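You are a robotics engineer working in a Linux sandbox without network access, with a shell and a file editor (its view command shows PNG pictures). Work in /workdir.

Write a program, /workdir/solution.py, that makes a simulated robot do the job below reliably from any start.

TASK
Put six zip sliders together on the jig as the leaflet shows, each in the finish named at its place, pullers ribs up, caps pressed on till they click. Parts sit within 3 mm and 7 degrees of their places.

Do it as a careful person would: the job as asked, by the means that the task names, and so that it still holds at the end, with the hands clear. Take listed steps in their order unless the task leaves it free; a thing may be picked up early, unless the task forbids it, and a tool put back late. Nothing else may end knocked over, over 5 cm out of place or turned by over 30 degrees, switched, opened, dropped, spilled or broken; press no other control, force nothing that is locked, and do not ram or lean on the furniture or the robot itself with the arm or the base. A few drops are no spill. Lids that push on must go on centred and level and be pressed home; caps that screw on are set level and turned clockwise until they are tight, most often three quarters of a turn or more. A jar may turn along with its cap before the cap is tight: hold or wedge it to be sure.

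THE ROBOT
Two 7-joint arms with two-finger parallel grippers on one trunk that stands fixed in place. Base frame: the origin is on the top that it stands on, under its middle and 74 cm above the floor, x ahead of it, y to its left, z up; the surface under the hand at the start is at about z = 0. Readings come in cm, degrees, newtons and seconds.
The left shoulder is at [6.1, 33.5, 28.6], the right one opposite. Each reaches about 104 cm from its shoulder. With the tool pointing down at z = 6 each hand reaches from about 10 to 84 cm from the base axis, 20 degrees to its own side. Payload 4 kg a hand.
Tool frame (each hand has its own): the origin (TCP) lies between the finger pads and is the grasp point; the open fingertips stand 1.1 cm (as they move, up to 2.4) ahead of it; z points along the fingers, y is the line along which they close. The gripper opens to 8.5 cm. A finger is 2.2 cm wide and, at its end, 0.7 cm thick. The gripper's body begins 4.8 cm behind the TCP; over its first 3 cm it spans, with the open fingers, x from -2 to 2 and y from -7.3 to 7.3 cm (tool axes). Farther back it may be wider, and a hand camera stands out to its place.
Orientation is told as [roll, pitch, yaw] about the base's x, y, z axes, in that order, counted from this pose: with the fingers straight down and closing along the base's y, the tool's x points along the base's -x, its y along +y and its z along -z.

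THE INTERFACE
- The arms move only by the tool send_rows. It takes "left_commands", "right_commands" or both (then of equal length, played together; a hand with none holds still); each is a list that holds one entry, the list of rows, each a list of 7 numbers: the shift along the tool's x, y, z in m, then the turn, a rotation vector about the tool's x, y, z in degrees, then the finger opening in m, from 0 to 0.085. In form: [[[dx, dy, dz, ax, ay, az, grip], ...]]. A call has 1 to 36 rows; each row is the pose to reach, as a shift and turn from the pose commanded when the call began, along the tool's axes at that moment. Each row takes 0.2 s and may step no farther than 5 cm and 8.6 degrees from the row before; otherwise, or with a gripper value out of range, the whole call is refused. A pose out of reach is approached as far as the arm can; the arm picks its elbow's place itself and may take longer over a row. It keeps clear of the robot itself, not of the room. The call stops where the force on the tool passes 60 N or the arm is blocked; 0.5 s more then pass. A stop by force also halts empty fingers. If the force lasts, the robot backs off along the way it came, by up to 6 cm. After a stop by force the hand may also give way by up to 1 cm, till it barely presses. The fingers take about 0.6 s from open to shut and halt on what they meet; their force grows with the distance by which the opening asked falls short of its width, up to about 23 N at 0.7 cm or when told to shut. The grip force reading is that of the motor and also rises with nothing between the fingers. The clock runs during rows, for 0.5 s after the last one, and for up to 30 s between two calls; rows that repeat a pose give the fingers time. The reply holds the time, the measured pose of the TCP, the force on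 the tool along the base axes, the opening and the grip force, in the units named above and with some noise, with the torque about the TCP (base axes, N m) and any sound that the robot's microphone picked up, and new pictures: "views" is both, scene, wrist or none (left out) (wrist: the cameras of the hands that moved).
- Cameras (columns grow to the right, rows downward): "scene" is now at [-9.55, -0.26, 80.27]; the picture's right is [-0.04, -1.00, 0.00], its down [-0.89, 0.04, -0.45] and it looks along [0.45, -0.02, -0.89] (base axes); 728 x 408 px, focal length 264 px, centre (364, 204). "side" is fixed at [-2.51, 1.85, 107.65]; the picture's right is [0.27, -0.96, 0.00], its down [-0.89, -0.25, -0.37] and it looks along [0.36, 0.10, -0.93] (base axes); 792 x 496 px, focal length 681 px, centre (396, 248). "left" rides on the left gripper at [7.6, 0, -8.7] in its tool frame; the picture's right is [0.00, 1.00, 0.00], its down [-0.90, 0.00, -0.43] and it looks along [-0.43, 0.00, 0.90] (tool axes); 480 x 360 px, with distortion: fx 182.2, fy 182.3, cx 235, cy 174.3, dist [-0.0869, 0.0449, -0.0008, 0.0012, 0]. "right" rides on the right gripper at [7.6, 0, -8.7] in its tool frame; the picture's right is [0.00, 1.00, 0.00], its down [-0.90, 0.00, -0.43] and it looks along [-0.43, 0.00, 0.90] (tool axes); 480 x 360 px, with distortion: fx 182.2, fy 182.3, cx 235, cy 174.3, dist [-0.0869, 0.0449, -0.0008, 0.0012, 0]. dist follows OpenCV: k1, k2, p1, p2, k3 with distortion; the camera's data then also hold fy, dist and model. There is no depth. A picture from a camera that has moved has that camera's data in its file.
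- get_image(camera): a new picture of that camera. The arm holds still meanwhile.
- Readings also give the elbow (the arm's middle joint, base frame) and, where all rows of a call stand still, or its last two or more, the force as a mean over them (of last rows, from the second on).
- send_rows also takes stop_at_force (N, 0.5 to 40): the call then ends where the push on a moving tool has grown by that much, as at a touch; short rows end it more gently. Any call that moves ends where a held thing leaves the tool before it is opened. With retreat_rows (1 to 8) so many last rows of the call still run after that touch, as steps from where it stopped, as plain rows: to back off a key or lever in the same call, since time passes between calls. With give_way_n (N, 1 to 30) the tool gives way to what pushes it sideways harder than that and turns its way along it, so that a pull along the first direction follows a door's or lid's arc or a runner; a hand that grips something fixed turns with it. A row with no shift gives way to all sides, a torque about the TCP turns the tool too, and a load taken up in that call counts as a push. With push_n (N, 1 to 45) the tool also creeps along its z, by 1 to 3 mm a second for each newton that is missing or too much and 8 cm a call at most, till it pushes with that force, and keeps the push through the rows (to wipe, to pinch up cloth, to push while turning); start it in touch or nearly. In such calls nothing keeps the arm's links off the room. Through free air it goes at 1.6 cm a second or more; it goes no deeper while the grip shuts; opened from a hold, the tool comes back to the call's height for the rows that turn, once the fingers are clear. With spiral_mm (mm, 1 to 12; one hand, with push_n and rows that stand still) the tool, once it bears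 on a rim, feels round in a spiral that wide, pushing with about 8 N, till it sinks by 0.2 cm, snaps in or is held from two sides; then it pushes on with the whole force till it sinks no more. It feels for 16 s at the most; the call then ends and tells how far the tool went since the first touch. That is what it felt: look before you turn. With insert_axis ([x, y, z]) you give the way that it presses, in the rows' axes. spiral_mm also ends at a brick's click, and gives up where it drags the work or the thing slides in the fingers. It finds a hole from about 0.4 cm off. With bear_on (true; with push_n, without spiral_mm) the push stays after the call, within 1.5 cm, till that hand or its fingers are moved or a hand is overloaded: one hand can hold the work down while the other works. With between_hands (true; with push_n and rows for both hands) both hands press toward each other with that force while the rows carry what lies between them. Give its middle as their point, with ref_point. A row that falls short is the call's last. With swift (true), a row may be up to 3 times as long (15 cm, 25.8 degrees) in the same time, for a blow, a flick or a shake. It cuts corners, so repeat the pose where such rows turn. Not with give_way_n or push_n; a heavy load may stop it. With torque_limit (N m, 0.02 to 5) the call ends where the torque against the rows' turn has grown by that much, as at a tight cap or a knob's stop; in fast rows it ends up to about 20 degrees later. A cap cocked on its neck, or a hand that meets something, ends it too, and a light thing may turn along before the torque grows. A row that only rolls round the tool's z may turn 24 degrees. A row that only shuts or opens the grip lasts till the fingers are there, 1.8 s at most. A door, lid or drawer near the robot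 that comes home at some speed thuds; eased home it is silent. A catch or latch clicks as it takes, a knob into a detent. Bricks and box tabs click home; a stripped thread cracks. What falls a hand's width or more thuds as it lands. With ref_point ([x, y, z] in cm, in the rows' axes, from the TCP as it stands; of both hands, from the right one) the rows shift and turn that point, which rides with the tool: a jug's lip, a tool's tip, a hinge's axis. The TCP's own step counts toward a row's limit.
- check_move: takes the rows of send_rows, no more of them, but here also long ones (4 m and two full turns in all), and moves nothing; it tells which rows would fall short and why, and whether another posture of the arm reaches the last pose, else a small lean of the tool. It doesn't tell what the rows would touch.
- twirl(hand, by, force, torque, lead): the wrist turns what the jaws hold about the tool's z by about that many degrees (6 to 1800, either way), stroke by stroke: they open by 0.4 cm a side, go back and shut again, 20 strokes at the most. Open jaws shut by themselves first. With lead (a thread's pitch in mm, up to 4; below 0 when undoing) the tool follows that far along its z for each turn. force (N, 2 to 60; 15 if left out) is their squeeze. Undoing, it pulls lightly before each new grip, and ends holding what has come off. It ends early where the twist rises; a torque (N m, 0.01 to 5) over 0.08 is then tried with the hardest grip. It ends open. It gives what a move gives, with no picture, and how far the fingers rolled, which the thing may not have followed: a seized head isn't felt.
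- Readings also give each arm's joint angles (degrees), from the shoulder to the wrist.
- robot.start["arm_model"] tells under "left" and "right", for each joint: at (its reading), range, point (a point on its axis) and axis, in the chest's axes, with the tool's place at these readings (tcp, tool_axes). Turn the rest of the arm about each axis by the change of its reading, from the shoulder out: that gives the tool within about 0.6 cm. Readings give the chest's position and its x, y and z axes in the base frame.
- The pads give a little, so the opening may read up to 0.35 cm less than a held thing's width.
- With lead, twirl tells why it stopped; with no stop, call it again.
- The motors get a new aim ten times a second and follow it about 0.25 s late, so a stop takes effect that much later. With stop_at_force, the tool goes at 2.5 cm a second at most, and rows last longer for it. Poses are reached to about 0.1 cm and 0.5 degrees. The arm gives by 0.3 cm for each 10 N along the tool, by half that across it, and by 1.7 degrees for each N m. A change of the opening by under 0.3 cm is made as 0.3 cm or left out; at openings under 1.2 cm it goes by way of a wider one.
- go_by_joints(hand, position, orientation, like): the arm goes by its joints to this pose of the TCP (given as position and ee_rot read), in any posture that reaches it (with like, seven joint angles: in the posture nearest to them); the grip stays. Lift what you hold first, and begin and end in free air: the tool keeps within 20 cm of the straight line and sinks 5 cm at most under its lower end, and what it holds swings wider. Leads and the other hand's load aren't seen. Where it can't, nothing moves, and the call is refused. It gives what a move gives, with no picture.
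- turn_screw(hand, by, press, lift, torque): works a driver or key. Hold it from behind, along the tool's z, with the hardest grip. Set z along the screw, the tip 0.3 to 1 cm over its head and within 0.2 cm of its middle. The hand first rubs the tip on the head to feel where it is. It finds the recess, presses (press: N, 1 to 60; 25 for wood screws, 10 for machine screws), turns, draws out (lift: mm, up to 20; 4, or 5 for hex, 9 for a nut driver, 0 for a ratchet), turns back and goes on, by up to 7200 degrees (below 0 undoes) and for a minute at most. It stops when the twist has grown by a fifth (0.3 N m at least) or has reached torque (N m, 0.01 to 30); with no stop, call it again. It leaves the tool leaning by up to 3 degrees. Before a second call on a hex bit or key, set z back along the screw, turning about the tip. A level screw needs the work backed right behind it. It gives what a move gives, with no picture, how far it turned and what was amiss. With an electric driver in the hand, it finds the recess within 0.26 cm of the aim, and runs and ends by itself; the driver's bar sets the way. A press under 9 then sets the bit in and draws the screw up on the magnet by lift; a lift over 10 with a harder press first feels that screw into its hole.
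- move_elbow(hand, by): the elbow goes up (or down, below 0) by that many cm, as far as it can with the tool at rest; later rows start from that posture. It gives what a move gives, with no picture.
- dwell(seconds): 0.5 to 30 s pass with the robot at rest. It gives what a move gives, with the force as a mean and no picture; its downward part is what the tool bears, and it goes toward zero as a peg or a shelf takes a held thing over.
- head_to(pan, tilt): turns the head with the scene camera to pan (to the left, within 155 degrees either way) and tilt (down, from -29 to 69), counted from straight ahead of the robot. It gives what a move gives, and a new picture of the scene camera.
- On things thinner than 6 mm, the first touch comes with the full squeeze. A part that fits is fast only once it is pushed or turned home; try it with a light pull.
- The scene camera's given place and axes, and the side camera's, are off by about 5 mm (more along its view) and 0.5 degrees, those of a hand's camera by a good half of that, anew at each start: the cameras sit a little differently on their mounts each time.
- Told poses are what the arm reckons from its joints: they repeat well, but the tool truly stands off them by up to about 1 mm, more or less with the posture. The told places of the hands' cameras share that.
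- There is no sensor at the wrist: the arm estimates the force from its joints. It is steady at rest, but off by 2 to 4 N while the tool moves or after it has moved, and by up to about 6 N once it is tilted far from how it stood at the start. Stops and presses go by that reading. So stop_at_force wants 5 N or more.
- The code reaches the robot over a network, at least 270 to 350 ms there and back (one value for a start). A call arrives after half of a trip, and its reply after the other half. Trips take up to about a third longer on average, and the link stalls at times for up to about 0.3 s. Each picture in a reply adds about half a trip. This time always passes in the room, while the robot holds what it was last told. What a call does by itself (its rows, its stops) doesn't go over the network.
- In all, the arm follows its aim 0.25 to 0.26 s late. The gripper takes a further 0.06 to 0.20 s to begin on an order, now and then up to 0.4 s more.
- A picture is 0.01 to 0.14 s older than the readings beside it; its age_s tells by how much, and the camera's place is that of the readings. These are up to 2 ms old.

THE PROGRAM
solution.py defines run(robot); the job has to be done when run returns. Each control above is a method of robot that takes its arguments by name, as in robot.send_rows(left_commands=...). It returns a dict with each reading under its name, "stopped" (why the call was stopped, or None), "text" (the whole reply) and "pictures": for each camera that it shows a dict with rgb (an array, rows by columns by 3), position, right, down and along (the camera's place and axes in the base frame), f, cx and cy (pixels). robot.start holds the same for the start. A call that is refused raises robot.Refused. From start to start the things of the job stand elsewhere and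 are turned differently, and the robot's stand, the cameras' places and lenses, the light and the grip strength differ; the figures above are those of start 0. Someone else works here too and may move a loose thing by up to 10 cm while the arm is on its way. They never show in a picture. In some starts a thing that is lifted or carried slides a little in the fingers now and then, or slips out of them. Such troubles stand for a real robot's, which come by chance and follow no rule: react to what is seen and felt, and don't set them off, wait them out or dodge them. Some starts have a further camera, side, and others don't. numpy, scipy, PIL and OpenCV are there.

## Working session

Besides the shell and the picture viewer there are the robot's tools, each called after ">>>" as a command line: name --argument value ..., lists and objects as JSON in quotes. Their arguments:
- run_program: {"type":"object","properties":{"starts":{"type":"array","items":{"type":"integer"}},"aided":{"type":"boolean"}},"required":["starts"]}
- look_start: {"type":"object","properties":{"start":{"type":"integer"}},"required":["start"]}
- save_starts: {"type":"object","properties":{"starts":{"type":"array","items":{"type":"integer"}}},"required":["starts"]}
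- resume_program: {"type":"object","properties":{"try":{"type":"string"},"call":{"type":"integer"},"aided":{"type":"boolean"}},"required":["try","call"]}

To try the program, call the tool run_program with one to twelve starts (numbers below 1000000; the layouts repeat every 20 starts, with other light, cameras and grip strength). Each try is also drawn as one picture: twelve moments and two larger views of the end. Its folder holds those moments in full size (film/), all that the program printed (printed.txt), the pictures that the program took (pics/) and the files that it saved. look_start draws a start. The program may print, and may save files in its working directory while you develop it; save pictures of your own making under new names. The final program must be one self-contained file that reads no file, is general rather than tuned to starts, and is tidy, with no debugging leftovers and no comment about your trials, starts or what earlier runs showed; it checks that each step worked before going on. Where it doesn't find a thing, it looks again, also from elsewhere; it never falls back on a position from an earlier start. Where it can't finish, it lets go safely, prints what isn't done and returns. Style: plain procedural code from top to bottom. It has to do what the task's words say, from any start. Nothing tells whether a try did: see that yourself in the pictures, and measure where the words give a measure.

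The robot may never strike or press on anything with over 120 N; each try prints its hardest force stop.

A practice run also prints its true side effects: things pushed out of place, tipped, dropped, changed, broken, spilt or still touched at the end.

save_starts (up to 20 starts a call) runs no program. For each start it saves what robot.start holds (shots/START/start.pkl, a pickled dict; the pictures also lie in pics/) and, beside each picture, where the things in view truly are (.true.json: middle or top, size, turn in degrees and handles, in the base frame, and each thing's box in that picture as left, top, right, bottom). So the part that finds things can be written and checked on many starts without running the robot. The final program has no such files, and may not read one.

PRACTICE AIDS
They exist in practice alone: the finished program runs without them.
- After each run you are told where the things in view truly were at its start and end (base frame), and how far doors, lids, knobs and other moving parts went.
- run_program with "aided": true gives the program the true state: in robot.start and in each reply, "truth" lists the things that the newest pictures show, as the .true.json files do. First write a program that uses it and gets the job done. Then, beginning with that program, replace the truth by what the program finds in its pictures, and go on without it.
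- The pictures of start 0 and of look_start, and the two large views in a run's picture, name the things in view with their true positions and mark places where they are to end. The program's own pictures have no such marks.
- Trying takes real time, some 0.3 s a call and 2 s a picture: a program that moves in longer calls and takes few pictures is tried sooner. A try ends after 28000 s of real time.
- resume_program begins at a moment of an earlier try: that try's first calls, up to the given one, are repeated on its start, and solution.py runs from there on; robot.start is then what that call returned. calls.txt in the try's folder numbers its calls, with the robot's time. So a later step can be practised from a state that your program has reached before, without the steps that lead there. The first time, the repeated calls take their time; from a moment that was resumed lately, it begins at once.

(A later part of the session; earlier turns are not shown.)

```bash
cd /workdir; cat src/e_move.py src/f_stock.py src/z_run.py
```

```text
# ---------------------------------------------------------------- moving the arms

CLEAR_HEIGHT = 5.2
PLAIN_POSTURE = [-19, 17, 0, 105, 0, 58, 0]
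HAND_BALLS = np.array([(0, 0, z, 4.6) for z in (-9.5, -14, -19, -25, -31)] + [(7.6, 0, -9.5, 2.8), (6, 0, -13.5, 2.8)]
                      + [(x, side * y, z, radius) for side in (-1, 1)
                         for x, y, z, radius in ((0, 1.5, 0, 1.6), (0, 4.2, -2, 1.6), (0, 5.2, -5.5, 2.1), (4, 2, -17.5, 4))])


def hand_at(position, yaw, pitch=0.0):
    """A tool pose: fingers down, turned by yaw, with the camera's side raised by pitch."""
    return frame(position, turn(z=yaw) @ turn(y=pitch) @ DOWN)


def tool_pose(job, hand):
    axes = Rotation.from_euler("xyz", job.now[hand + "_ee_rot"], degrees=True).as_matrix() @ DOWN
    return frame(job.now[hand + "_position"], axes)


def yaw_and_lean(pose):
    axis = np.cross([0, 0, -1], pose[:3, 2])
    lean = unit(axis) * angle_between(pose[:3, 2], (0, 0, -1))
    return heading((turn(*-lean) @ pose[:3, :3] @ DOWN)[:, 0]), lean


def wrist_rolls(job, hand, poses):
    """How far the wrist is rolled from the middle of its range at each pose."""
    x, z = poses[:, :3, 0], poses[:, :3, 2]
    out = poses[:, :3, 3] - 31 * z - job.shoulder[hand]
    return wrap(heading((x + z * x[:, 2:] / (1 - z[:, 2:])).T) - heading(out.T))


def room(job, hand, poses):
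    """Least clearance at each pose: from the robot's columns, the leaflet, the wall, the ends of the arm's reach,
    and the postures with the upper arm upright, in which the shoulder's joints wind up."""
    centres, radii = apply_all(poses, HAND_BALLS[:, :3]), HAND_BALLS[:, 3]
    wrist = (poses[:, :3, 3] - 31 * poses[:, :3, 2] - job.shoulder[hand]).T
    reach, outward = np.linalg.norm(wrist, axis=0), np.sign(job.shoulder[hand][1]) * poses[:, 1, 3]
    upright = np.hypot(np.hypot(*wrist[:2]) - 6.5, wrist[2] - 41.6) - 31.4
    gaps = [reach - 25.0, 71.5 - reach, upright, 30 + outward, 57 - outward, (centres[..., 1] - radii - job.wall - 2).min(1)]
    for (x, y, _), radius in [(shoulder, 5.5) for shoulder in job.shoulder.values()] + [((0, 0, 0), 8.0)]:
        gaps.append((np.hypot(centres[..., 0] - x, centres[..., 1] - y) - radii - radius).min(1))
    if job.leaflet is not None:
        x, y, z = np.moveaxis(undo(job.leaflet, centres), -1, 0)
        gaps.append((np.maximum.reduce([0.858 * (19.1 - x) + 0.513 * (z + 1.2), np.abs(y) - 22, z - 26]) - radii).min(1))
        gaps.append((26 - x).min(1))
    return np.min(gaps, axis=0)


def strain(job, hand, poses):
    """How awkward each pose is for an arm: about 0 if easy, over 100 if it can't be done."""
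    rolls, gaps = np.abs(wrist_rolls(job, hand, poses)), room(job, hand, poses)
    leans = np.degrees(np.arccos(np.clip(-poses[:, 2, 2], -1, 1)))
    return (leans / 12 + (rolls / 100) ** 3 + np.maximum(2.5 - gaps, 0)
            + 100 * (gaps < 0.5) + 100 * (rolls > 140))


def path(job, hand, goals, step=4.5):
    """Poses, one for each row, through the goals; the hand turns the way that its wrist has room for."""
    at, joints = job.aim[hand], job.now[hand + "_joint angles"]
    felt = job.roll_sign[hand] * (joints[4] + joints[6])
    roll = felt + wrap(wrist_rolls(job, hand, at[None])[0] - felt)
    poses = []
    for goal in goals:
        (yaw, lean), (goal_yaw, goal_lean) = yaw_and_lean(at), yaw_and_lean(goal)
        by, goal_roll = wrap(goal_yaw - yaw), wrist_rolls(job, hand, goal[None])[0]
        if abs(by) > 30:
            by = goal_roll - roll + wrap(by - goal_roll + roll)
        roll += by + wrap(goal_roll - roll - by)
        shift = goal[:3, 3] - at[:3, 3]
        count = math.ceil(max(np.linalg.norm(shift) / step, (abs(by) + np.linalg.norm(goal_lean - lean)) / 7.5) - 1e-3)
        for share in np.linspace(0, 1, max(count, 1) + 1)[1:]:
            axes = turn(*(lean + share * (goal_lean - lean))) @ turn(z=yaw + share * by) @ DOWN
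            poses.append(frame(at[:3, 3] + share * shift, axes))
        at = goal
    return poses


def elbow_path(job, hand, poses):
    """Where the elbow goes as the arm follows these poses with the least turning of its joints."""
    arm, angles, elbows = job.arm[hand], np.array(job.now[hand + "_joint angles"]), []
    for goal in np.repeat(poses, 2, axis=0):
        link, joints = frame(job.chest), []
        for point, axis, by in zip(np.array(arm["point"]), np.array(arm["axis"]), angles - arm["at"]):
            joints.append((apply(link, point), link[:3, :3] @ axis))
            link = link @ frame(point, turn(*(axis * by))) @ frame(-point)
        tool, (points, axes) = link @ frame(arm["tcp"], np.transpose(arm["tool_axes"])), np.transpose(joints, (1, 0, 2))
        miss = [*(goal - tool)[:3, 3], *Rotation.from_matrix(goal[:3, :3] @ tool[:3, :3].T).as_rotvec()]
        angles = angles + np.degrees(np.linalg.pinv(np.hstack([np.cross(axes, tool[:3, 3] - points), axes]).T, 1e-3) @ miss)
        elbows.append(points[3])
    return np.array(elbows[1::2])


def raise_elbow(job, hand):
    print("  elbow", hand, job.now[hand + "_joint angles"], job.now[hand + "_elbow"])  #dev
    with suppress(job.robot.Refused):
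        job.now = job.robot.move_elbow(hand=hand, by=25)
        log_call(job, hand, job.aim[hand])  #dev
    print("  elbow now", job.now[hand + "_joint angles"], job.now[hand + "_elbow"])  #dev


def rows_clear_of_wall(job, hand, poses):
    """How many of these poses the arm can follow before its elbow swings out near the wall on the right."""
    if hand == "left" or len(poses) < 4:
        return len(poses)
    near = elbow_path(job, hand, poses)[:, 1] < min(job.wall + 9, job.now["right_elbow"][1] - 1)
    return near.argmax() if near.any() else len(poses)


def move(job, hand, goals=(), opening=None, hold=0, step=4.5, touching=False, **options):
    """Takes a hand through the goals; gives False if it was stopped on the way.

    A hand that ends up touching nothing is then taken to be where it reads, which corrects its next move.
    """
    if opening is not None:
        job.opening[hand] = opening
    poses = path(job, hand, goals, step) or [job.aim[hand]]
    poses += poses[-1:] * hold
    while poses:
        count = rows_clear_of_wall(job, hand, poses[:22])
        if count < min(len(poses), 3):
            raise_elbow(job, hand)
            count = max(rows_clear_of_wall(job, hand, poses[:22]), 2)
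        now, poses = poses[:count], poses[count:]
        rows = [[*pose[:3, 3] / 100, *Rotation.from_matrix(pose[:3, :3]).as_rotvec(degrees=True), job.opening[hand] / 100]
                for pose in np.linalg.inv(job.aim[hand]) @ np.array(now)]
        extras = {name: value for name, value in options.items() if name != "views" or not poses}
        job.now = job.robot.send_rows(**{hand + "_commands": [np.array(rows).tolist()]}, **extras)
        job.rows = np.array(now, np.float32)  #dev
        log_call(job, hand, now[-1])  #dev
        job.clicks += "snap" in job.now["text"]
        short = np.abs(tool_pose(job, hand) - now[-1])
        stopped = bool(job.now["stopped"]) or ("out of reach" in job.now["text"] and (short[:3, 3].max() > 0.4 or short[:3, :3].max() > 0.05))
        job.aim[hand] = now[-1] if (poses or touching) and not stopped else tool_pose(job, hand)
        if stopped:
            return False
    return True


def raised(job, hand, pose):
    """The pose, lifted if need be till the fingers and what they hold pass over everything on the table."""
    points = box_corners((-1.1, 1.1), (-2.5, 2.5), [2.4])
    if job.held is not None:
        points = np.vstack([points, apply(np.linalg.inv(job.held.grip), SHAPES[job.held.kind].points)])
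    return shifted(pose, z=max(0.0, CLEAR_HEIGHT - apply(pose, points)[:, 2].min()))


def route(job, hand, goal):
    """Goals that lead up, across and down to a pose, round the robot's columns and the leaflet."""
    first, last = raised(job, hand, job.aim[hand]), raised(job, hand, goal)
    side = np.sign(job.shoulder[hand][1])
    stops = [(x, side * y, z) for z in (8, 16) for x, y in ((36, 26), (34, 12), (30, 0), (40, 38), (28, 12))]
    ways = [[]] + [[frame(stop, end[:3, :3])] for stop in stops for end in (last, first)]
    ways += [[frame(stop, first[:3, :3]), frame(stop, last[:3, :3])] for stop in stops]
    need, gaps = min(0.8, *room(job, hand, np.array([first, last]))) - 0.05, []
    for way in ways:
        gaps.append(room(job, hand, np.array([first] + path(job, hand, [first, *way, last]))).min())
        if gaps[-1] > need:
            break
    return [first, *ways[np.argmax(gaps)], last, goal]


def wound_up(job, hand):
    joints = job.now[hand + "_joint angles"]
    return joints[1] < 0 or abs(joints[2]) > 55


def park(job, hand):
    """Takes a hand out of the other's way, and its arm to a plain posture."""
    side = np.sign(job.shoulder[hand][1])
    place, yaw = (42, side * 45, 22), wrap(180 + side * 20)

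    def away():
        return np.linalg.norm(job.aim[hand][:3, 3] - place) > 3

    for _ in range(2):
        if away():
            move(job, hand, route(job, hand, hand_at(place, yaw)))
    if away():
        move(job, hand, [shifted(job.aim[hand], z=8)])
    if away() or wound_up(job, hand):
        print("  by joints", hand, job.now[hand + "_joint angles"])  #dev
        with suppress(job.robot.Refused):
            job.now = job.robot.go_by_joints(hand=hand, position=list(map(float, place)), orientation=[0, 0, float(yaw)], like=PLAIN_POSTURE)
            log_call(job, hand, hand_at(place, yaw))  #dev
            job.aim[hand] = tool_pose(job, hand)


def travel(job, hand, goal, opening=None, **options):
    """Takes a hand to a pose in free air, with the other one out of its way."""
    park(job, HANDS[hand == "left"])
    clear = raised(job, hand, job.aim[hand])
    if clear[2, 3] > job.aim[hand][2, 3] + 1.0 and (opening not in (None, job.opening[hand]) or wound_up(job, hand)):
        move(job, hand, [clear])
    if wound_up(job, hand):
        raise_elbow(job, hand)
    if wound_up(job, hand) and job.held is None:
        park(job, hand)
    return move(job, hand, route(job, hand, goal), opening, **options)


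def width(job, hand):
    return job.now[hand + "_grip_width"]


def photograph(job, hand, goal=None, opening=None):
    """A view from a pose of the hand, or from where it is."""
    if goal is None or not travel(job, hand, goal, opening, hold=3, views="wrist"):
        move(job, hand, hold=2, views="wrist")
    log_picture(job, hand)  #dev
    return make_view(job.now["pictures"][hand], tool_pose(job, hand), job.mount[hand], width(job, hand))


def lookouts(job, hand, point, height, slant):
    """Three poses from which the camera sees a point from three sides, and how awkward they are."""
    across, sets = unit(np.cross((0, 0, 1), point - job.shoulder[hand])), []
    slants = np.pad(np.vstack([(0, 0), 0.3 * COMPASS, 0.6 * COMPASS]), ((0, 0), (0, 1)))
    for lean, yaw in product((0, 12, 24, 36), range(0, 360, 20)):
        axes = turn(*(across * lean)) @ turn(z=yaw) @ DOWN
        above = raised(job, hand, frame(point + (0, 0, height) - axes @ CAMERA_AT, axes))
        sets.append(np.tile(above, (len(slants), 3, 1, 1)))
        sets[-1][..., :3, 3] += height * (slants[:, None] + np.array([(0.07, -0.33, 0), (0.07, 0.33, 0), (-0.44, 0, 0)]) @ turn(z=yaw).T)
    poses, lens = np.reshape(sets, (-1, 4, 4)), job.lens[hand]
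    around = apply_all(np.linalg.inv(poses), point + box_corners((-1.7, 0, 1.7), (-1.7, 0, 1.7), [0]))
    costs = strain(job, hand, poses) + 30 * (sample(lens.free, project(lens, around)) < 0.9).mean(1)
    costs += 0.004 * np.abs(wrist_rolls(job, hand, poses) - wrist_rolls(job, hand, job.aim[hand][None]))
    costs = costs.reshape(len(sets), -1, 3).mean(2) + 8 * np.linalg.norm(slants - slant, axis=1)
    return poses.reshape(-1, 3, 4, 4)[costs.argmin()], costs.min()


def survey_poses(job, hand):
    side = np.sign(job.shoulder[hand][1])
    stations = ((39, 41, 21, 0), (31, 39, 11, 80), (29, 15, 14, 50), (18, 9, 11, 30), (42, 21, 19, -10))
    return [hand_at((x, side * y, z), 180 + side * yaw) for x, y, z, yaw in stations]


def survey(job):
    """Views of the whole table."""
    return [photograph(job, hand, pose, 8.5) for hand in HANDS for pose in survey_poses(job, hand)]


def follow_jig(job, views, point):
    """Checks in close views of a point on the jig that it stands where it did, and finds it anew if not."""
    found = fit_jig(job.jig, views)
    print("  jig share", np.round(found.shares, 2)) if np.mean(found.shares) < 0.55 else None  #dev
    pose = found.pose if np.mean(found.shares) > 0.42 else find_jig(survey(job))
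    if pose is not None and (apart(apply(pose, undo(job.jig, point)), point) > 0.4 or angle_between(pose[:3, 0], job.jig[:3, 0]) > 2):
        note_jig(job, pose)


def look_at(job, point, hand=None, height=14.5, slant=0.0):
    """Three views of a point, by the given hand or else the one that does it best; fewer if there is no room for them."""
    point = np.array([point[0], point[1], job.rest[cells_of(job, np.array(point))] + 0.8])
    x, y, _ = undo(job.jig, point)
    hand = hand or HANDS[int(y < -15.5 * (x > 7))]
    choices = [(*lookouts(job, side, point, above, slant), side, above) for side in HANDS for above in {height, 14.5}]
    poses, _, hand, _ = min(choices, key=lambda choice: choice[1] + 4 * (choice[2] != hand) + 6 * (choice[3] != height))
    poses = [pose for pose in poses if room(job, hand, pose[None])[0] > 0.2]
    job.look = SimpleNamespace(hand=hand, views=[photograph(job, hand, pose, 8.5) for pose in poses])
    if poses and -8 < x < 5 and abs(y) < 18:
        follow_jig(job, job.look.views, point)
    return job.look.views


# ---------------------------------------------------------------- keeping track of the parts

def missing(job):
    """The kinds and finishes of which too few parts are known."""
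    finishes = [place.finish for place in job.places]
    return {(kind, finish) for kind in KINDS for finish in finishes
            if sum(part.kind == kind and part.finish == finish for part in job.parts) < finishes.count(finish)}


def from_known_parts(job, spot):
    return min([apart(apply(part.pose, SHAPES[part.kind].points).T, spot).min() for part in job.parts], default=9.0)


def add_part(job, found, hand):
    """Notes a part that was found; if it is at all doubtful, only one that is missing and hasn't proved false before."""
    likely = (found.kind, found.finish) in missing(job) and all(apart(middle_of(found), spot) > 0.8 for spot in job.false)
    if (likely or found.trust > 1.25) and not overlaps(job, found, None):
        job.parts.append(SimpleNamespace(kind=found.kind, finish=found.finish, pose=found.pose, flat=found.flat, trust=found.trust,
                                         ribs="up" if found.ribs >= 1 else None, hand=hand, seated=False, confirmed=False,
                                         regrip=False, failures=0, misses=0))


def examine(job, spots, margin, looks):
    """Looks closely at spots that lie a margin off the known parts, till no part is missing; gives the doubtful finds."""
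    def open_question(spot):
        return missing(job) and from_known_parts(job, spot) >= margin and job.now["time"] < TIME_ALLOWED

    doubts = []
    for _ in range(looks):
        spots = list(filter(open_question, spots))
        if not spots:
            break
        views, again = look_at(job, spots[0]), []
        for spot in filter(open_question, [spot for spot in spots if apart(spot, spots[0]) < 4.5]):
            kinds = [kind for kind in KINDS if any(kind == other for other, _ in missing(job))
                     and (kind != "puller" or margin < 0.5 or abs(undo(job.jig, spot)[1]) < 18)]
            found = identify(job, spot, views, kinds)
            if found and found.trust < 1.6 and apart(middle_of(found), spot) > 0.8:
                found = max(found, identify(job, middle_of(found), views, kinds) or found, key=lambda found: found.score)
            log_found(job, "examine", spot, found)  #dev
            job.examined.append(spot)
            if found and found.trust >= 1:
                add_part(job, found, job.look.hand)
            elif found:
                doubts.append(found)
                if apart(middle_of(found), spots[0]) > 2.5:
                    again.append(middle_of(found))
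        spots = again + [spot for spot in spots if apart(spot, spots[0]) >= 4.5]
    return doubts


def take_stock(job, views, doubts=()):
    """Looks for the missing parts: at the plainest spots in these views, then at faint ones and on the jig, where they
    don't stand out. Each round prefers spots that weren't examined yet, and takes more doubtful finds as its last resort."""
    spots = find_spots(job, views)
    plain = sorted((spot for strength, spot in spots if strength > 0.012), key=lambda spot: -spot[1])
    doubts = [*doubts, *examine(job, plain, 0.9, 30)]
    if job.rounds:
        spots += [(0.006, spot) for spot in apply(job.jig, box_corners((LABEL_X, -2.5, 0.3, 3.1), np.arange(-16.8, 16.9, 2.8), [0]))]
    spots.sort(key=lambda spot: -spot[0] * 0.3 ** sum(apart(spot[1], other) < 1 for other in job.examined))
    doubts += examine(job, [spot for _, spot in spots], 0.35, 12 if job.rounds else 6)
    for found in sorted(doubts, key=lambda found: -found.trust):
        if found.trust > 0.85 - 0.1 * job.rounds:
            add_part(job, found, None)
    job.rounds += 1


def lose(job, part, spot):
    """Gives up a part's known pose and looks for it: around a spot, then everywhere."""
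    job.parts = [other for other in job.parts if other is not part]
    print("lost", part.finish, part.kind, np.round(spot, 1).tolist())  #dev
    if not missing(job):
        return
    spots = [(strength * (1.2 - apart(near, spot) / 13), near) for strength, near in find_spots(job, look_at(job, spot, height=22))]
    doubts = examine(job, [near for strength, near in sorted(spots, key=lambda pair: -pair[0]) if strength > 0.005], 0.45, 3)
    doubts += examine(job, [spot + (x, y, 0) for x, y in [(0, 0), *2.6 * COMPASS]], 0.0, 1)
    if missing(job):
        take_stock(job, survey(job), doubts)


def update(job, part, found):
    part.pose, part.flat, part.trust, part.ribs = found.pose, found.flat, found.trust, "up" if found.ribs >= 1 else None
    part.finish = found.finish if found.trust >= 1.3 else part.finish
    part.hand, job.fresh = job.look.hand, part


def look_again(job, part, hand=None, views=None):
    """Measures afresh how a loose part lies; gives False if it isn't there any more."""
    views = views or look_at(job, middle_of(part), hand)
    found = identify(job, middle_of(part), views, [part.kind], part)
    log_found(job, "again", middle_of(part), found)  #dev
    if not found or (found.finish != part.finish and found.trust < 1.3):
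        lose(job, part, middle_of(part))
        return False
    update(job, part, found)
    return True


def look_for_ribs(job, part):
    """Looks along a puller from its tail, where ribs show best, to learn which way up it lies."""
    views = look_at(job, middle_of(part), slant=0.6 * part.pose[:3, 0])
    if look_again(job, part, views=views) and part.ribs is None:
        part.ribs = "down" if ribs_show(part.pose, views) < 1 else "up"


# ---------------------------------------------------------------- the job

def begin(robot):
    job = SimpleNamespace(robot=robot, now=robot.start, jig=None, board=None, leaflet=None, held=None, fresh=None, look=None,
                          parts=[], places=[], false=[], examined=[], failed_grips=[], rounds=0, clicks=0,
                          arm=robot.start["arm_model"], chest=robot.start["chest position"], wall=WALL_Y + 8.5,
                          aim={}, opening={}, shoulder={}, roll_sign={}, mount={}, lens={})
    for hand in HANDS:
        arm = job.arm[hand]
        job.aim[hand], job.opening[hand] = tool_pose(job, hand), 8.5
        job.shoulder[hand] = np.add(arm["point"][1], job.chest)
        job.roll_sign[hand] = -np.sign(np.dot(arm["axis"][6], arm["tool_axes"][2]))
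    return job


def get_bearings(job):
    """Calibrates the hands' cameras, finds the jig and reads its labels; gives the views taken, or None."""
    for hand in HANDS:
        move(job, hand, [shifted(job.aim[hand], z=3)])
        park(job, hand)
    views = []
    for hand in HANDS:
        shots = []
        for pose in survey_poses(job, hand):
            travel(job, hand, pose, hold=3)
            move(job, hand, views="wrist")
            log_picture(job, hand)  #dev
            shots.append((job.now["pictures"][hand], tool_pose(job, hand)))
        job.mount[hand] = find_mount([picture for picture, _ in shots[:4]])
        job.lens[hand] = make_view(shots[0][0], np.eye(4), job.mount[hand], 8.5)
        views += [make_view(picture, tool, job.mount[hand], 8.5) for picture, tool in shots]
    job.jig = find_jig(views)
    if job.jig is None:
        views += survey(job)
        job.jig = find_jig(views)
    if job.jig is None:
        return None
    job.board, job.leaflet, job.wall = job.jig, find_leaflet(job.jig, views), job.jig[1, 3] + WALL_Y
    note_supports(job)
    for ys in (HOLDER_YS[:3], HOLDER_YS[3:]):
        hand = HANDS[int(apply(job.jig, (0, ys[1], 0))[1] > 0)]
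        close = [photograph(job, hand, job.jig @ hand_at((-9, ys[1] + y, 8), 180)) for y in (2.5, -2.5)]
        job.places += [SimpleNamespace(y=y, holder=job.jig @ frame((0, y, 0)), finish=read_label(job.jig, close, y), parts={},
                                       tries=dict.fromkeys(KINDS, 0), cap_failures=0, hand=None) for y in ys]
    return views


def assemble(job):
    views = get_bearings(job)
    if views is None:
        return
    take_stock(job, views)
    log_stock(job)  #dev
    steps = [(places, kind) for places in (job.places[:1], job.places[1:]) for kind in KINDS]
    while job.now["time"] < TIME_ALLOWED:
        todo = [(number, place, kind) for number, (places, kind) in enumerate(steps) for place in places
                if len(place.parts) == KINDS.index(kind) and place.tries[kind] < MOST_TRIES]
        if not todo:
            return
        _, place, kind = min(todo, key=lambda step: (step[0], step[1].tries[step[2]] // TRIES_IN_A_ROW))
        place.tries[kind] += 1
        work_on(job, place, kind)


def withdraw(job):
    """Puts down whatever is still held, and takes both hands clear."""
    for hand in HANDS:
        if job.held is not None and job.opening[hand] == 0 and width(job, hand) > 0.2:
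            move(job, hand, [shifted(job.aim[hand], z=-held_pose(job, hand)[2, 3])], step=0.5, stop_at_force=6)
            let_go(job, hand, width(job, hand) + 1.0)
    for hand in HANDS:
        park(job, hand)


def run(robot):
    job = begin(robot)
    try:
        assemble(job)
    except Exception as trouble:
        print("Stopped early:", repr(trouble))
        __import__("traceback").print_exc(file=__import__("sys").stdout)  #dev
    log_dump(job)  #dev
    withdraw(job)
    if not job.places:
        print("Not done: the jig wasn't found.")
    for number, place in enumerate(job.places, 1):
        for kind in KINDS:
            if kind not in place.parts:
                print(f"Not done: the {place.finish} {kind} at place {number} from the left.")
```

```bash
cd /workdir; cat src/g_plan.py
```

```text
# ---------------------------------------------------------------- choosing grips

FACES = {"body": [(1, 1.72, box_corners(np.linspace(0.4, 1.65, 6), [0], np.linspace(0.05, 1.05, 6))),
                  (0, 3.4, box_corners([0], np.linspace(-0.65, 0.65, 6), np.linspace(0.05, 1.05, 6)))],
         "cap": [(1, 0.88, box_corners(np.linspace(-0.95, 0.95, 8), [0], np.linspace(0.1, 0.7, 5))),
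                 (0, 2.06, box_corners([0], np.linspace(-0.36, 0.36, 5), np.linspace(0.1, 0.7, 5)))]}
BODY_BULGE = box_corners((-1.2, -0.8, -0.4, 0.0, 0.2), [0], (0.1, 0.5, 1.0))
END_PITCHES = (-42, -36, -28, -15, 15, 35, 50, 62, 68)
TIPPING = {"body": (48, 100), "puller": (40, 40), "cap": (28, 112)}  # let go at less tilt, a part falls upright, or on its side


def finger_points(opening, held_width):
    """Points on the hand's lower side, as the fingers go from an opening to a width."""
    points = []
    for gap in np.linspace(held_width + 0.35, opening, 3):
        points.append(box_corners(np.linspace(-1.1, 1.1, 8), gap / 2 + np.array([0.02, 0.4, 0.8]), [tip_depth(gap)]))
    tip, half = tip_depth(opening), opening / 2
    points += [box_corners((-1.1, 1.1), (half, half + 0.8), tip - np.array([0.4, 0.8, 1.3, 2.0, 3.0])),
               box_corners((-0.8, 0, 0.8), [half + 1.1], [tip - 0.7]), box_corners((-0.9, 0, 0.9), [half + 1.7], [tip - 2.0]),
               box_corners((-1.6, 0, 1.6), [half + 3.4], [tip - 3.5]), box_corners((-2.1, 2.1), (1, 3, 5, 7.4), [-4.8]),
               box_corners((-4.0, 4.0), (1, 3), (-7.0, -9.5)), box_corners([9.5], [2.0], (-7.5, -10.0))]
    points = np.vstack(points)
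    return np.vstack([points, points * (1, -1, 1)])


def obstacles(job, but):
    """Height maps of all but one part: with a tight margin round each thing, with a wide one, and of the parts alone."""
    others = [part for part in job.parts if part is not but]
    tight, wide = (cv2.dilate(height_map(job, others), cv2.getStructuringElement(cv2.MORPH_ELLIPSE, (size, size))) for size in (3, 9))
    return SimpleNamespace(tight=tight, wide=wide, parts=heap(job, np.full_like(tight, -9), blocks_of(others)))


def headroom(job, height, poses, points):
    points = apply_all(poses, points)
    return (points[..., 2] - height[cells_of(job, points)]).min(1)


def on_pad_corner(point, yaw, pitch, held_width):
    """The tool pose that puts the lower corner of the pads at a point."""
    axes = hand_at((0, 0, 0), yaw, pitch)[:3, :3]
    return frame(point - axes @ (math.copysign(1.1, -pitch), 0, tip_depth(held_width)), axes)


def grip_of(grip, held_width, cost, least=None, fits=False, pinch=False):
    """A tool pose in a part's frame, with the width that it spans and the least that the fingers may shut to.

    fits: the part can be fitted in this grip. pinch: the fingertips have to bear on the ground.
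    """
    return SimpleNamespace(grip=grip, width=held_width, cost=cost, least=least or held_width - 0.4, fits=fits, pinch=pinch)


def fitting_grips(kind):
    """Grips that leave room to fit a part on the jig."""
    if kind == "body":
        return [grip_of(hand_at((1.5, 0, 2.58), yaw), 1.72, 0.0, fits=True) for yaw in (180, 0)]
    if kind == "cap":
        return [grip_of(hand_at((0, 0, 2.61), yaw), 0.88, 0.0, fits=True) for yaw in (180, 0)]
    return [grip_of(on_pad_corner(np.array([x, 0, -depth]), yaw, pitch, 1.7), 1.7, cost + 0.85 - x, fits=True)
            for yaw, pitch in ((180, -15), (0, 15)) for x in (0.85, 0.3) for depth, cost in ((0.35, 0.0), (0.2, 2.0), (0.0, 4.0))]


def pinching_grips():
    """Grips on the thin sides or ends of a puller that lies on the ground."""
    grips = [grip_of(hand_at((x, 0, 0.12 + tip_depth(1.7)), yaw), 1.7, 12 + abs(x), fits=x == 0, pinch=True)
             for yaw in (180, 0) for x in (0, -0.6, 0.6, -1.2, 1.2, -1.9, 1.9)]
    for yaw in (90, -90):
        grips += [grip_of(hand_at((0, y, 0.12 + tip_depth(6.0)), yaw), 6.0, 13 + abs(y), pinch=True) for y in (-0.6, -0.3, 0, 0.3, 0.6)]
        grips += [grip_of(on_pad_corner(np.array([0, 0.45 * np.sign(yaw * pitch), 0.12]), yaw, pitch, 6.0), 6.0, 17, pinch=True) for pitch in (-14, 14)]
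    return grips


def puller_grips():
    """Grips with a corner of the pads on the sides or the ends of a puller that stands proud of the ground."""
    grips = []
    for (depth, cost), yaw in product(((0.65, 0.0), (0.35, 0.5), (0.2, 2.5), (0.0, 4.5)), (0, 90, 180, 270)):
        on_ends = yaw % 180 == 90
        for pitch, x in product(END_PITCHES, [0]) if on_ends else product((-15, 15), np.arange(-2.4, 2.0, 0.7)):
            slope, held_width = math.tan(math.radians(abs(pitch))), 6.0 if on_ends else 1.7
            off_centre = min((depth + 0.14) * (1 / slope - slope) / 2, 0.5)
            corner = turn(z=yaw) @ (np.sign(pitch) * off_centre, 0, -depth) + (x, 0, 0)
            grips.append(grip_of(on_pad_corner(corner, yaw, pitch, held_width), held_width, 2 + cost + abs(x) / 2 + on_ends))
    return grips


def carrying_grips(part):
    """Grips across the flat faces of a body or a cap, at any pitch."""
    grips = []
    for (axis, held_width, face), sign in product(FACES[part.kind], (1, -1)):
        closing, up = sign * np.eye(3)[axis], part.pose[2, :3]
        if abs(closing @ up) > 0.7:
            continue
        down = unit(closing * (closing @ up) - up)
        for pitch in range(-40, 41, 10):
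            ahead = turn(*(closing * pitch)) @ down
            axes = np.column_stack([np.cross(closing, ahead), closing, ahead])
            for shift, depth in product(np.arange(-1.2, 1.3, 0.3), np.arange(-0.1, 0.8, 0.15)):
                grip = frame(face.mean(0) + axes @ (shift, 0, depth - tip_depth(held_width)), axes)
                covered = [(np.abs(x) < 1.05) & (z < tip_depth(held_width) - 0.05)
                           for x, _, z in (undo(grip, face).T, undo(grip, BODY_BULGE).T)]
                share = covered[0].mean()
                if share > 0.25 and not (part.kind == "body" and axis == 1 and covered[1].any()):
                    grips.append(grip_of(grip, held_width, 7 * (1 - share) + 30 * max(0.45 - share, 0) + 0.4 * abs(shift) + 0.5 * (axis == 0)))
    return grips


def loose_grips(part):
    """Grips from any side on whatever of a part stands out; it turns in the fingers as they shut."""
    shape, grips = SHAPES[part.kind], []
    for yaw, (pitch, roll) in product(range(0, 360, 15), ((0, 0), (20, 0), (-20, 0), (35, 0), (-35, 0), (-42, 0), (0, 17), (0, -17))):
        axes = part.pose[:3, :3].T @ hand_at((0, 0, 0), yaw, pitch)[:3, :3] @ turn(x=roll)
        x, y, z = ((shape.points - shape.middle) @ axes).T
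        askew = min(angle_between(np.abs(axes[:, 1]), axis) for axis in np.eye(3))
        for shift, depth in product(np.linspace(-0.7, 0.7, 5) * x.max(), (0.25, 0.45, 0.7, 1.1)):
            beside = np.abs(x - shift) < 1.1
            tip = z[beside].min() + depth
            between = beside & (z < tip)
            span = math.ceil(np.ptp(y[between]) / 0.25) * 0.25
            if between.mean() > 0.15 and 0.8 < span < 3.9:
                middle = (shift, (y[between].min() + y[between].max()) / 2, tip - tip_depth(span))
                grips.append(grip_of(frame(shape.middle + axes @ middle, axes), span, 6 + askew / 8 + abs(shift) + 2 / depth, 0.7))
    return grips


def ways_to_take(job, part, grips, maps):
    """Those of the grips that the fingers have room for, each with a pose, an opening and a cost."""
    ways = []
    for held_width in {grip.width for grip in grips}:
        group = [grip for grip in grips if grip.width == held_width]
        aligned = part.pose @ np.array([grip.grip for grip in group])
        openings = held_width + np.array([1.6, 1.1, 0.65])
        for skew in (0,) if part.flat or group[0].least == 0.7 else (0, 12, -12, 24, -24):
            poses = aligned @ frame((0, 0, 2.0), turn(x=skew)) @ frame((0, 0, -2.0))
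            failures = sum((np.abs(poses - failed) < (0.3, 0.3, 0.3, 1.2)).all((1, 2)) for failed in job.failed_grips)
            extra = 6.0 * failures + abs(skew) / 5
            if part.kind == "puller":
                pressed = np.array([shifted(pose, z=-0.45 * grip.pinch) for pose, grip in zip(poses, group)])
                extra = extra + 100 * (headroom(job, maps.parts, pressed, finger_points(held_width - 0.4, held_width - 0.75)) < 0)
            costs = []
            for opening, cost in zip(openings, (0.0, 0.7, 2.5)):
                points = finger_points(opening, held_width)
                tight, wide = (np.minimum(headroom(job, height, poses, points), headroom(job, height, poses, points - (0, 0, 1.0)))
                               for height in (maps.tight, maps.wide))
                costs.append(cost + 100 * (tight < 0.08) + 3.0 * (wide < 0.05) + extra)
            for grip, pose, options in zip(group, poses, np.transpose(costs)):
                if options.min() < 100:
                    ways.append(SimpleNamespace(**{**vars(grip), "pose": pose, "opening": openings[options.argmin()], "cost": grip.cost + options.min()}))
    return ways


def in_lane(place, part):
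    """Whether a body stands before its holder, or on it, so that it can be slid home."""
    x, y, z = undo(place.holder, part.pose[:3, 3])
    return part.flat and -7.2 < x < -1 and abs(y) < 0.8 and abs(z) < 0.3 and angle_between(part.pose[:3, 0], place.holder[:3, 0]) < 20


def way_to_set_down(job, hand, part, way, place, maps):
    """The best pose in which to let go of a part for a new grip, and its cost."""
    shape = SHAPES[part.kind]
    if part.kind == "puller":
        spots = np.vstack([apply(job.board, [(RACK_X, y, 0) for y in np.arange(-13, 13.1, 2.6)]),
                           apply(job.jig, [(-5.8, y, 0) for y in (-12, -6, 0, 6, 12)])])
    else:
        spots = apply(job.jig, [(LANE_X, y, 0) for y in np.arange(-14, 14.1, 2.8)])
    spot_costs = np.minimum(apart(spots.T, place.holder[:3, 3]) - 5.5, 20) / 6
    if part.kind == "body":
        spot_costs += 4 * (spot_costs > 0.05)
    if part.kind == "puller":
        spot_costs = 5.0 * (np.arange(len(spots)) > 10) + apart(spots.T, middle_of(part)) / 8
    for other in job.parts:
        if other is not part and not other.seated:
            spot_costs += 100 * (apart(spots.T, middle_of(other)) < 4.2)
    upright = np.degrees(np.arctan2(way.grip[2, 0], -way.grip[2, 2]))
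    pitches = {float(np.clip(upright + np.clip(-upright, -by, by), -30, 65)) for by in (0, 12, 24, 36)} | {np.clip(upright, -30, 55)}
    if part.ribs == "down":
        pitches |= {pitch for pitch in END_PITCHES if abs(pitch - upright) > 102}
    turns = np.array([hand_at((0, 0, 0), heading(job.jig[:, 0]) + yaw, pitch) for pitch in pitches for yaw in range(0, 360, 30)])
    poses = np.tile(turns, (len(spots), 1, 1))
    body = undo(way.grip, shape.points[::4])
    poses[:, :3, 3] = np.repeat(spots, len(turns), axis=0) - apply_all(poses, undo(way.grip, shape.middle)[None])[:, 0]
    gaps = headroom(job, job.ground, poses, body)
    lifts = np.maximum(0.04 - gaps, 0.08 - headroom(job, maps.wide, poses, finger_points(way.width + 1.0, way.width)))
    if part.kind == "puller":
        lifts = np.where(lifts + gaps < 0.5, 0.04 - gaps, lifts)
    poses[:, 2, 3] += lifts
    lying = poses @ np.linalg.inv(way.grip)
    tilts = np.degrees(np.arccos(np.clip(lying[:, 2, 2], -1, 1)))
    yaws = wrap(heading(lying[:, :3, 0].T) - heading(job.jig[:, 0]))
    yaws = np.abs(wrap(2 * yaws) / 2 if part.kind == "cap" else yaws)
    to_turn = (tilts[:, None] > TIPPING[part.kind]).sum(1)
    if part.ribs == "down":
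        to_turn, tilts = 0, np.where(tilts > 102, 2 * np.maximum(120 - tilts, 0), 300 + 2 * tilts)
    off_ends = shape.middle + [(side * (shape.size[0] / 2 + gap), y, z) for side in (-1, 1) for gap in (0.5, 1.3) for y, z in COMPASS]
    cramped = (maps.wide[cells_of(job, apply_all(lying, off_ends))] > PLATE_TOP + 0.1).any(1)
    costs = np.repeat(spot_costs, len(turns)) + strain(job, hand, poses) + 6 * (lifts + gaps) + tilts / 10 + 100 * (headroom(job, maps.tight, poses, body) < -0.1)
    costs += np.where(to_turn, 22 * to_turn + 20 * np.abs(lying[:, 2, 0]) + 12 * cramped, yaws / 45 + 3 * (yaws > 10))
    return poses[costs.argmin()], costs.min()


def best_way(job, part, place, ways, maps):
    """The cheapest of these ways to take a part, with the hand for it and any stop at which to set the part down."""
    best = None
    for hand in HANDS if ways else ():
        poses = np.array([way.pose for way in ways])
        costs = np.maximum(strain(job, hand, poses), strain(job, hand, poses @ frame((0, 0, -3.5))))
        costs += [way.cost + 1.0 * (hand != part.hand) for way in ways]
        for index in np.argsort(costs + [6 * (not way.fits) for way in ways])[:150]:
            way, cost = ways[index], costs[index]
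            if cost > (100 if best is None else best.cost - 6 * (not way.fits)):
                continue
            stop, onward = None, 100
            if way.fits:
                onward = strain(job, hand, (seat_of(place, part.kind) @ way.grip)[None])[0]
            if onward >= 100:
                stop, onward = way_to_set_down(job, hand, part, way, place, maps)
                onward += 6
            if cost + onward < (100 if best is None else best.cost):
                best = SimpleNamespace(**{**vars(way), "hand": hand, "stop": stop, "cost": cost + onward})
    return best


def plan_grip(job, part, place, may_fit=True):
    """The best way to take a part: to fit it at its place at once, or else to set it down for a better grip."""
    maps = obstacles(job, part)
    grips = fitting_grips(part.kind) + (puller_grips() + pinching_grips() if part.kind == "puller" else carrying_grips(part))
    ways = ways_to_take(job, part, grips, maps)
    if part.kind == "body":
        on_tongue = undo(place.holder, part.pose[:3, 3])[0] > -4.1
        may_fit &= in_lane(place, part) and (on_tongue or not part.regrip)
    else:
        may_fit &= (part.ribs == "up" if part.kind == "puller" else part.flat) and not part.regrip
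    for way in ways:
        way.fits &= may_fit
    plan = best_way(job, part, place, ways, maps)
    if plan is None or plan.cost > 35 + 30 * (part.pose[2, 2] < -0.5 or part.ribs == "down") or part.misses > 1:
        plan = best_way(job, part, place, ways + ways_to_take(job, part, loose_grips(part), maps), maps)
    points = apply(part.pose, SHAPES[part.kind].points)
    if plan is not None and (maps.parts[cells_of(job, points)] > points[:, 2].max() + 0.15).mean() > 0.1:
        plan.cost += 25
    return plan
```

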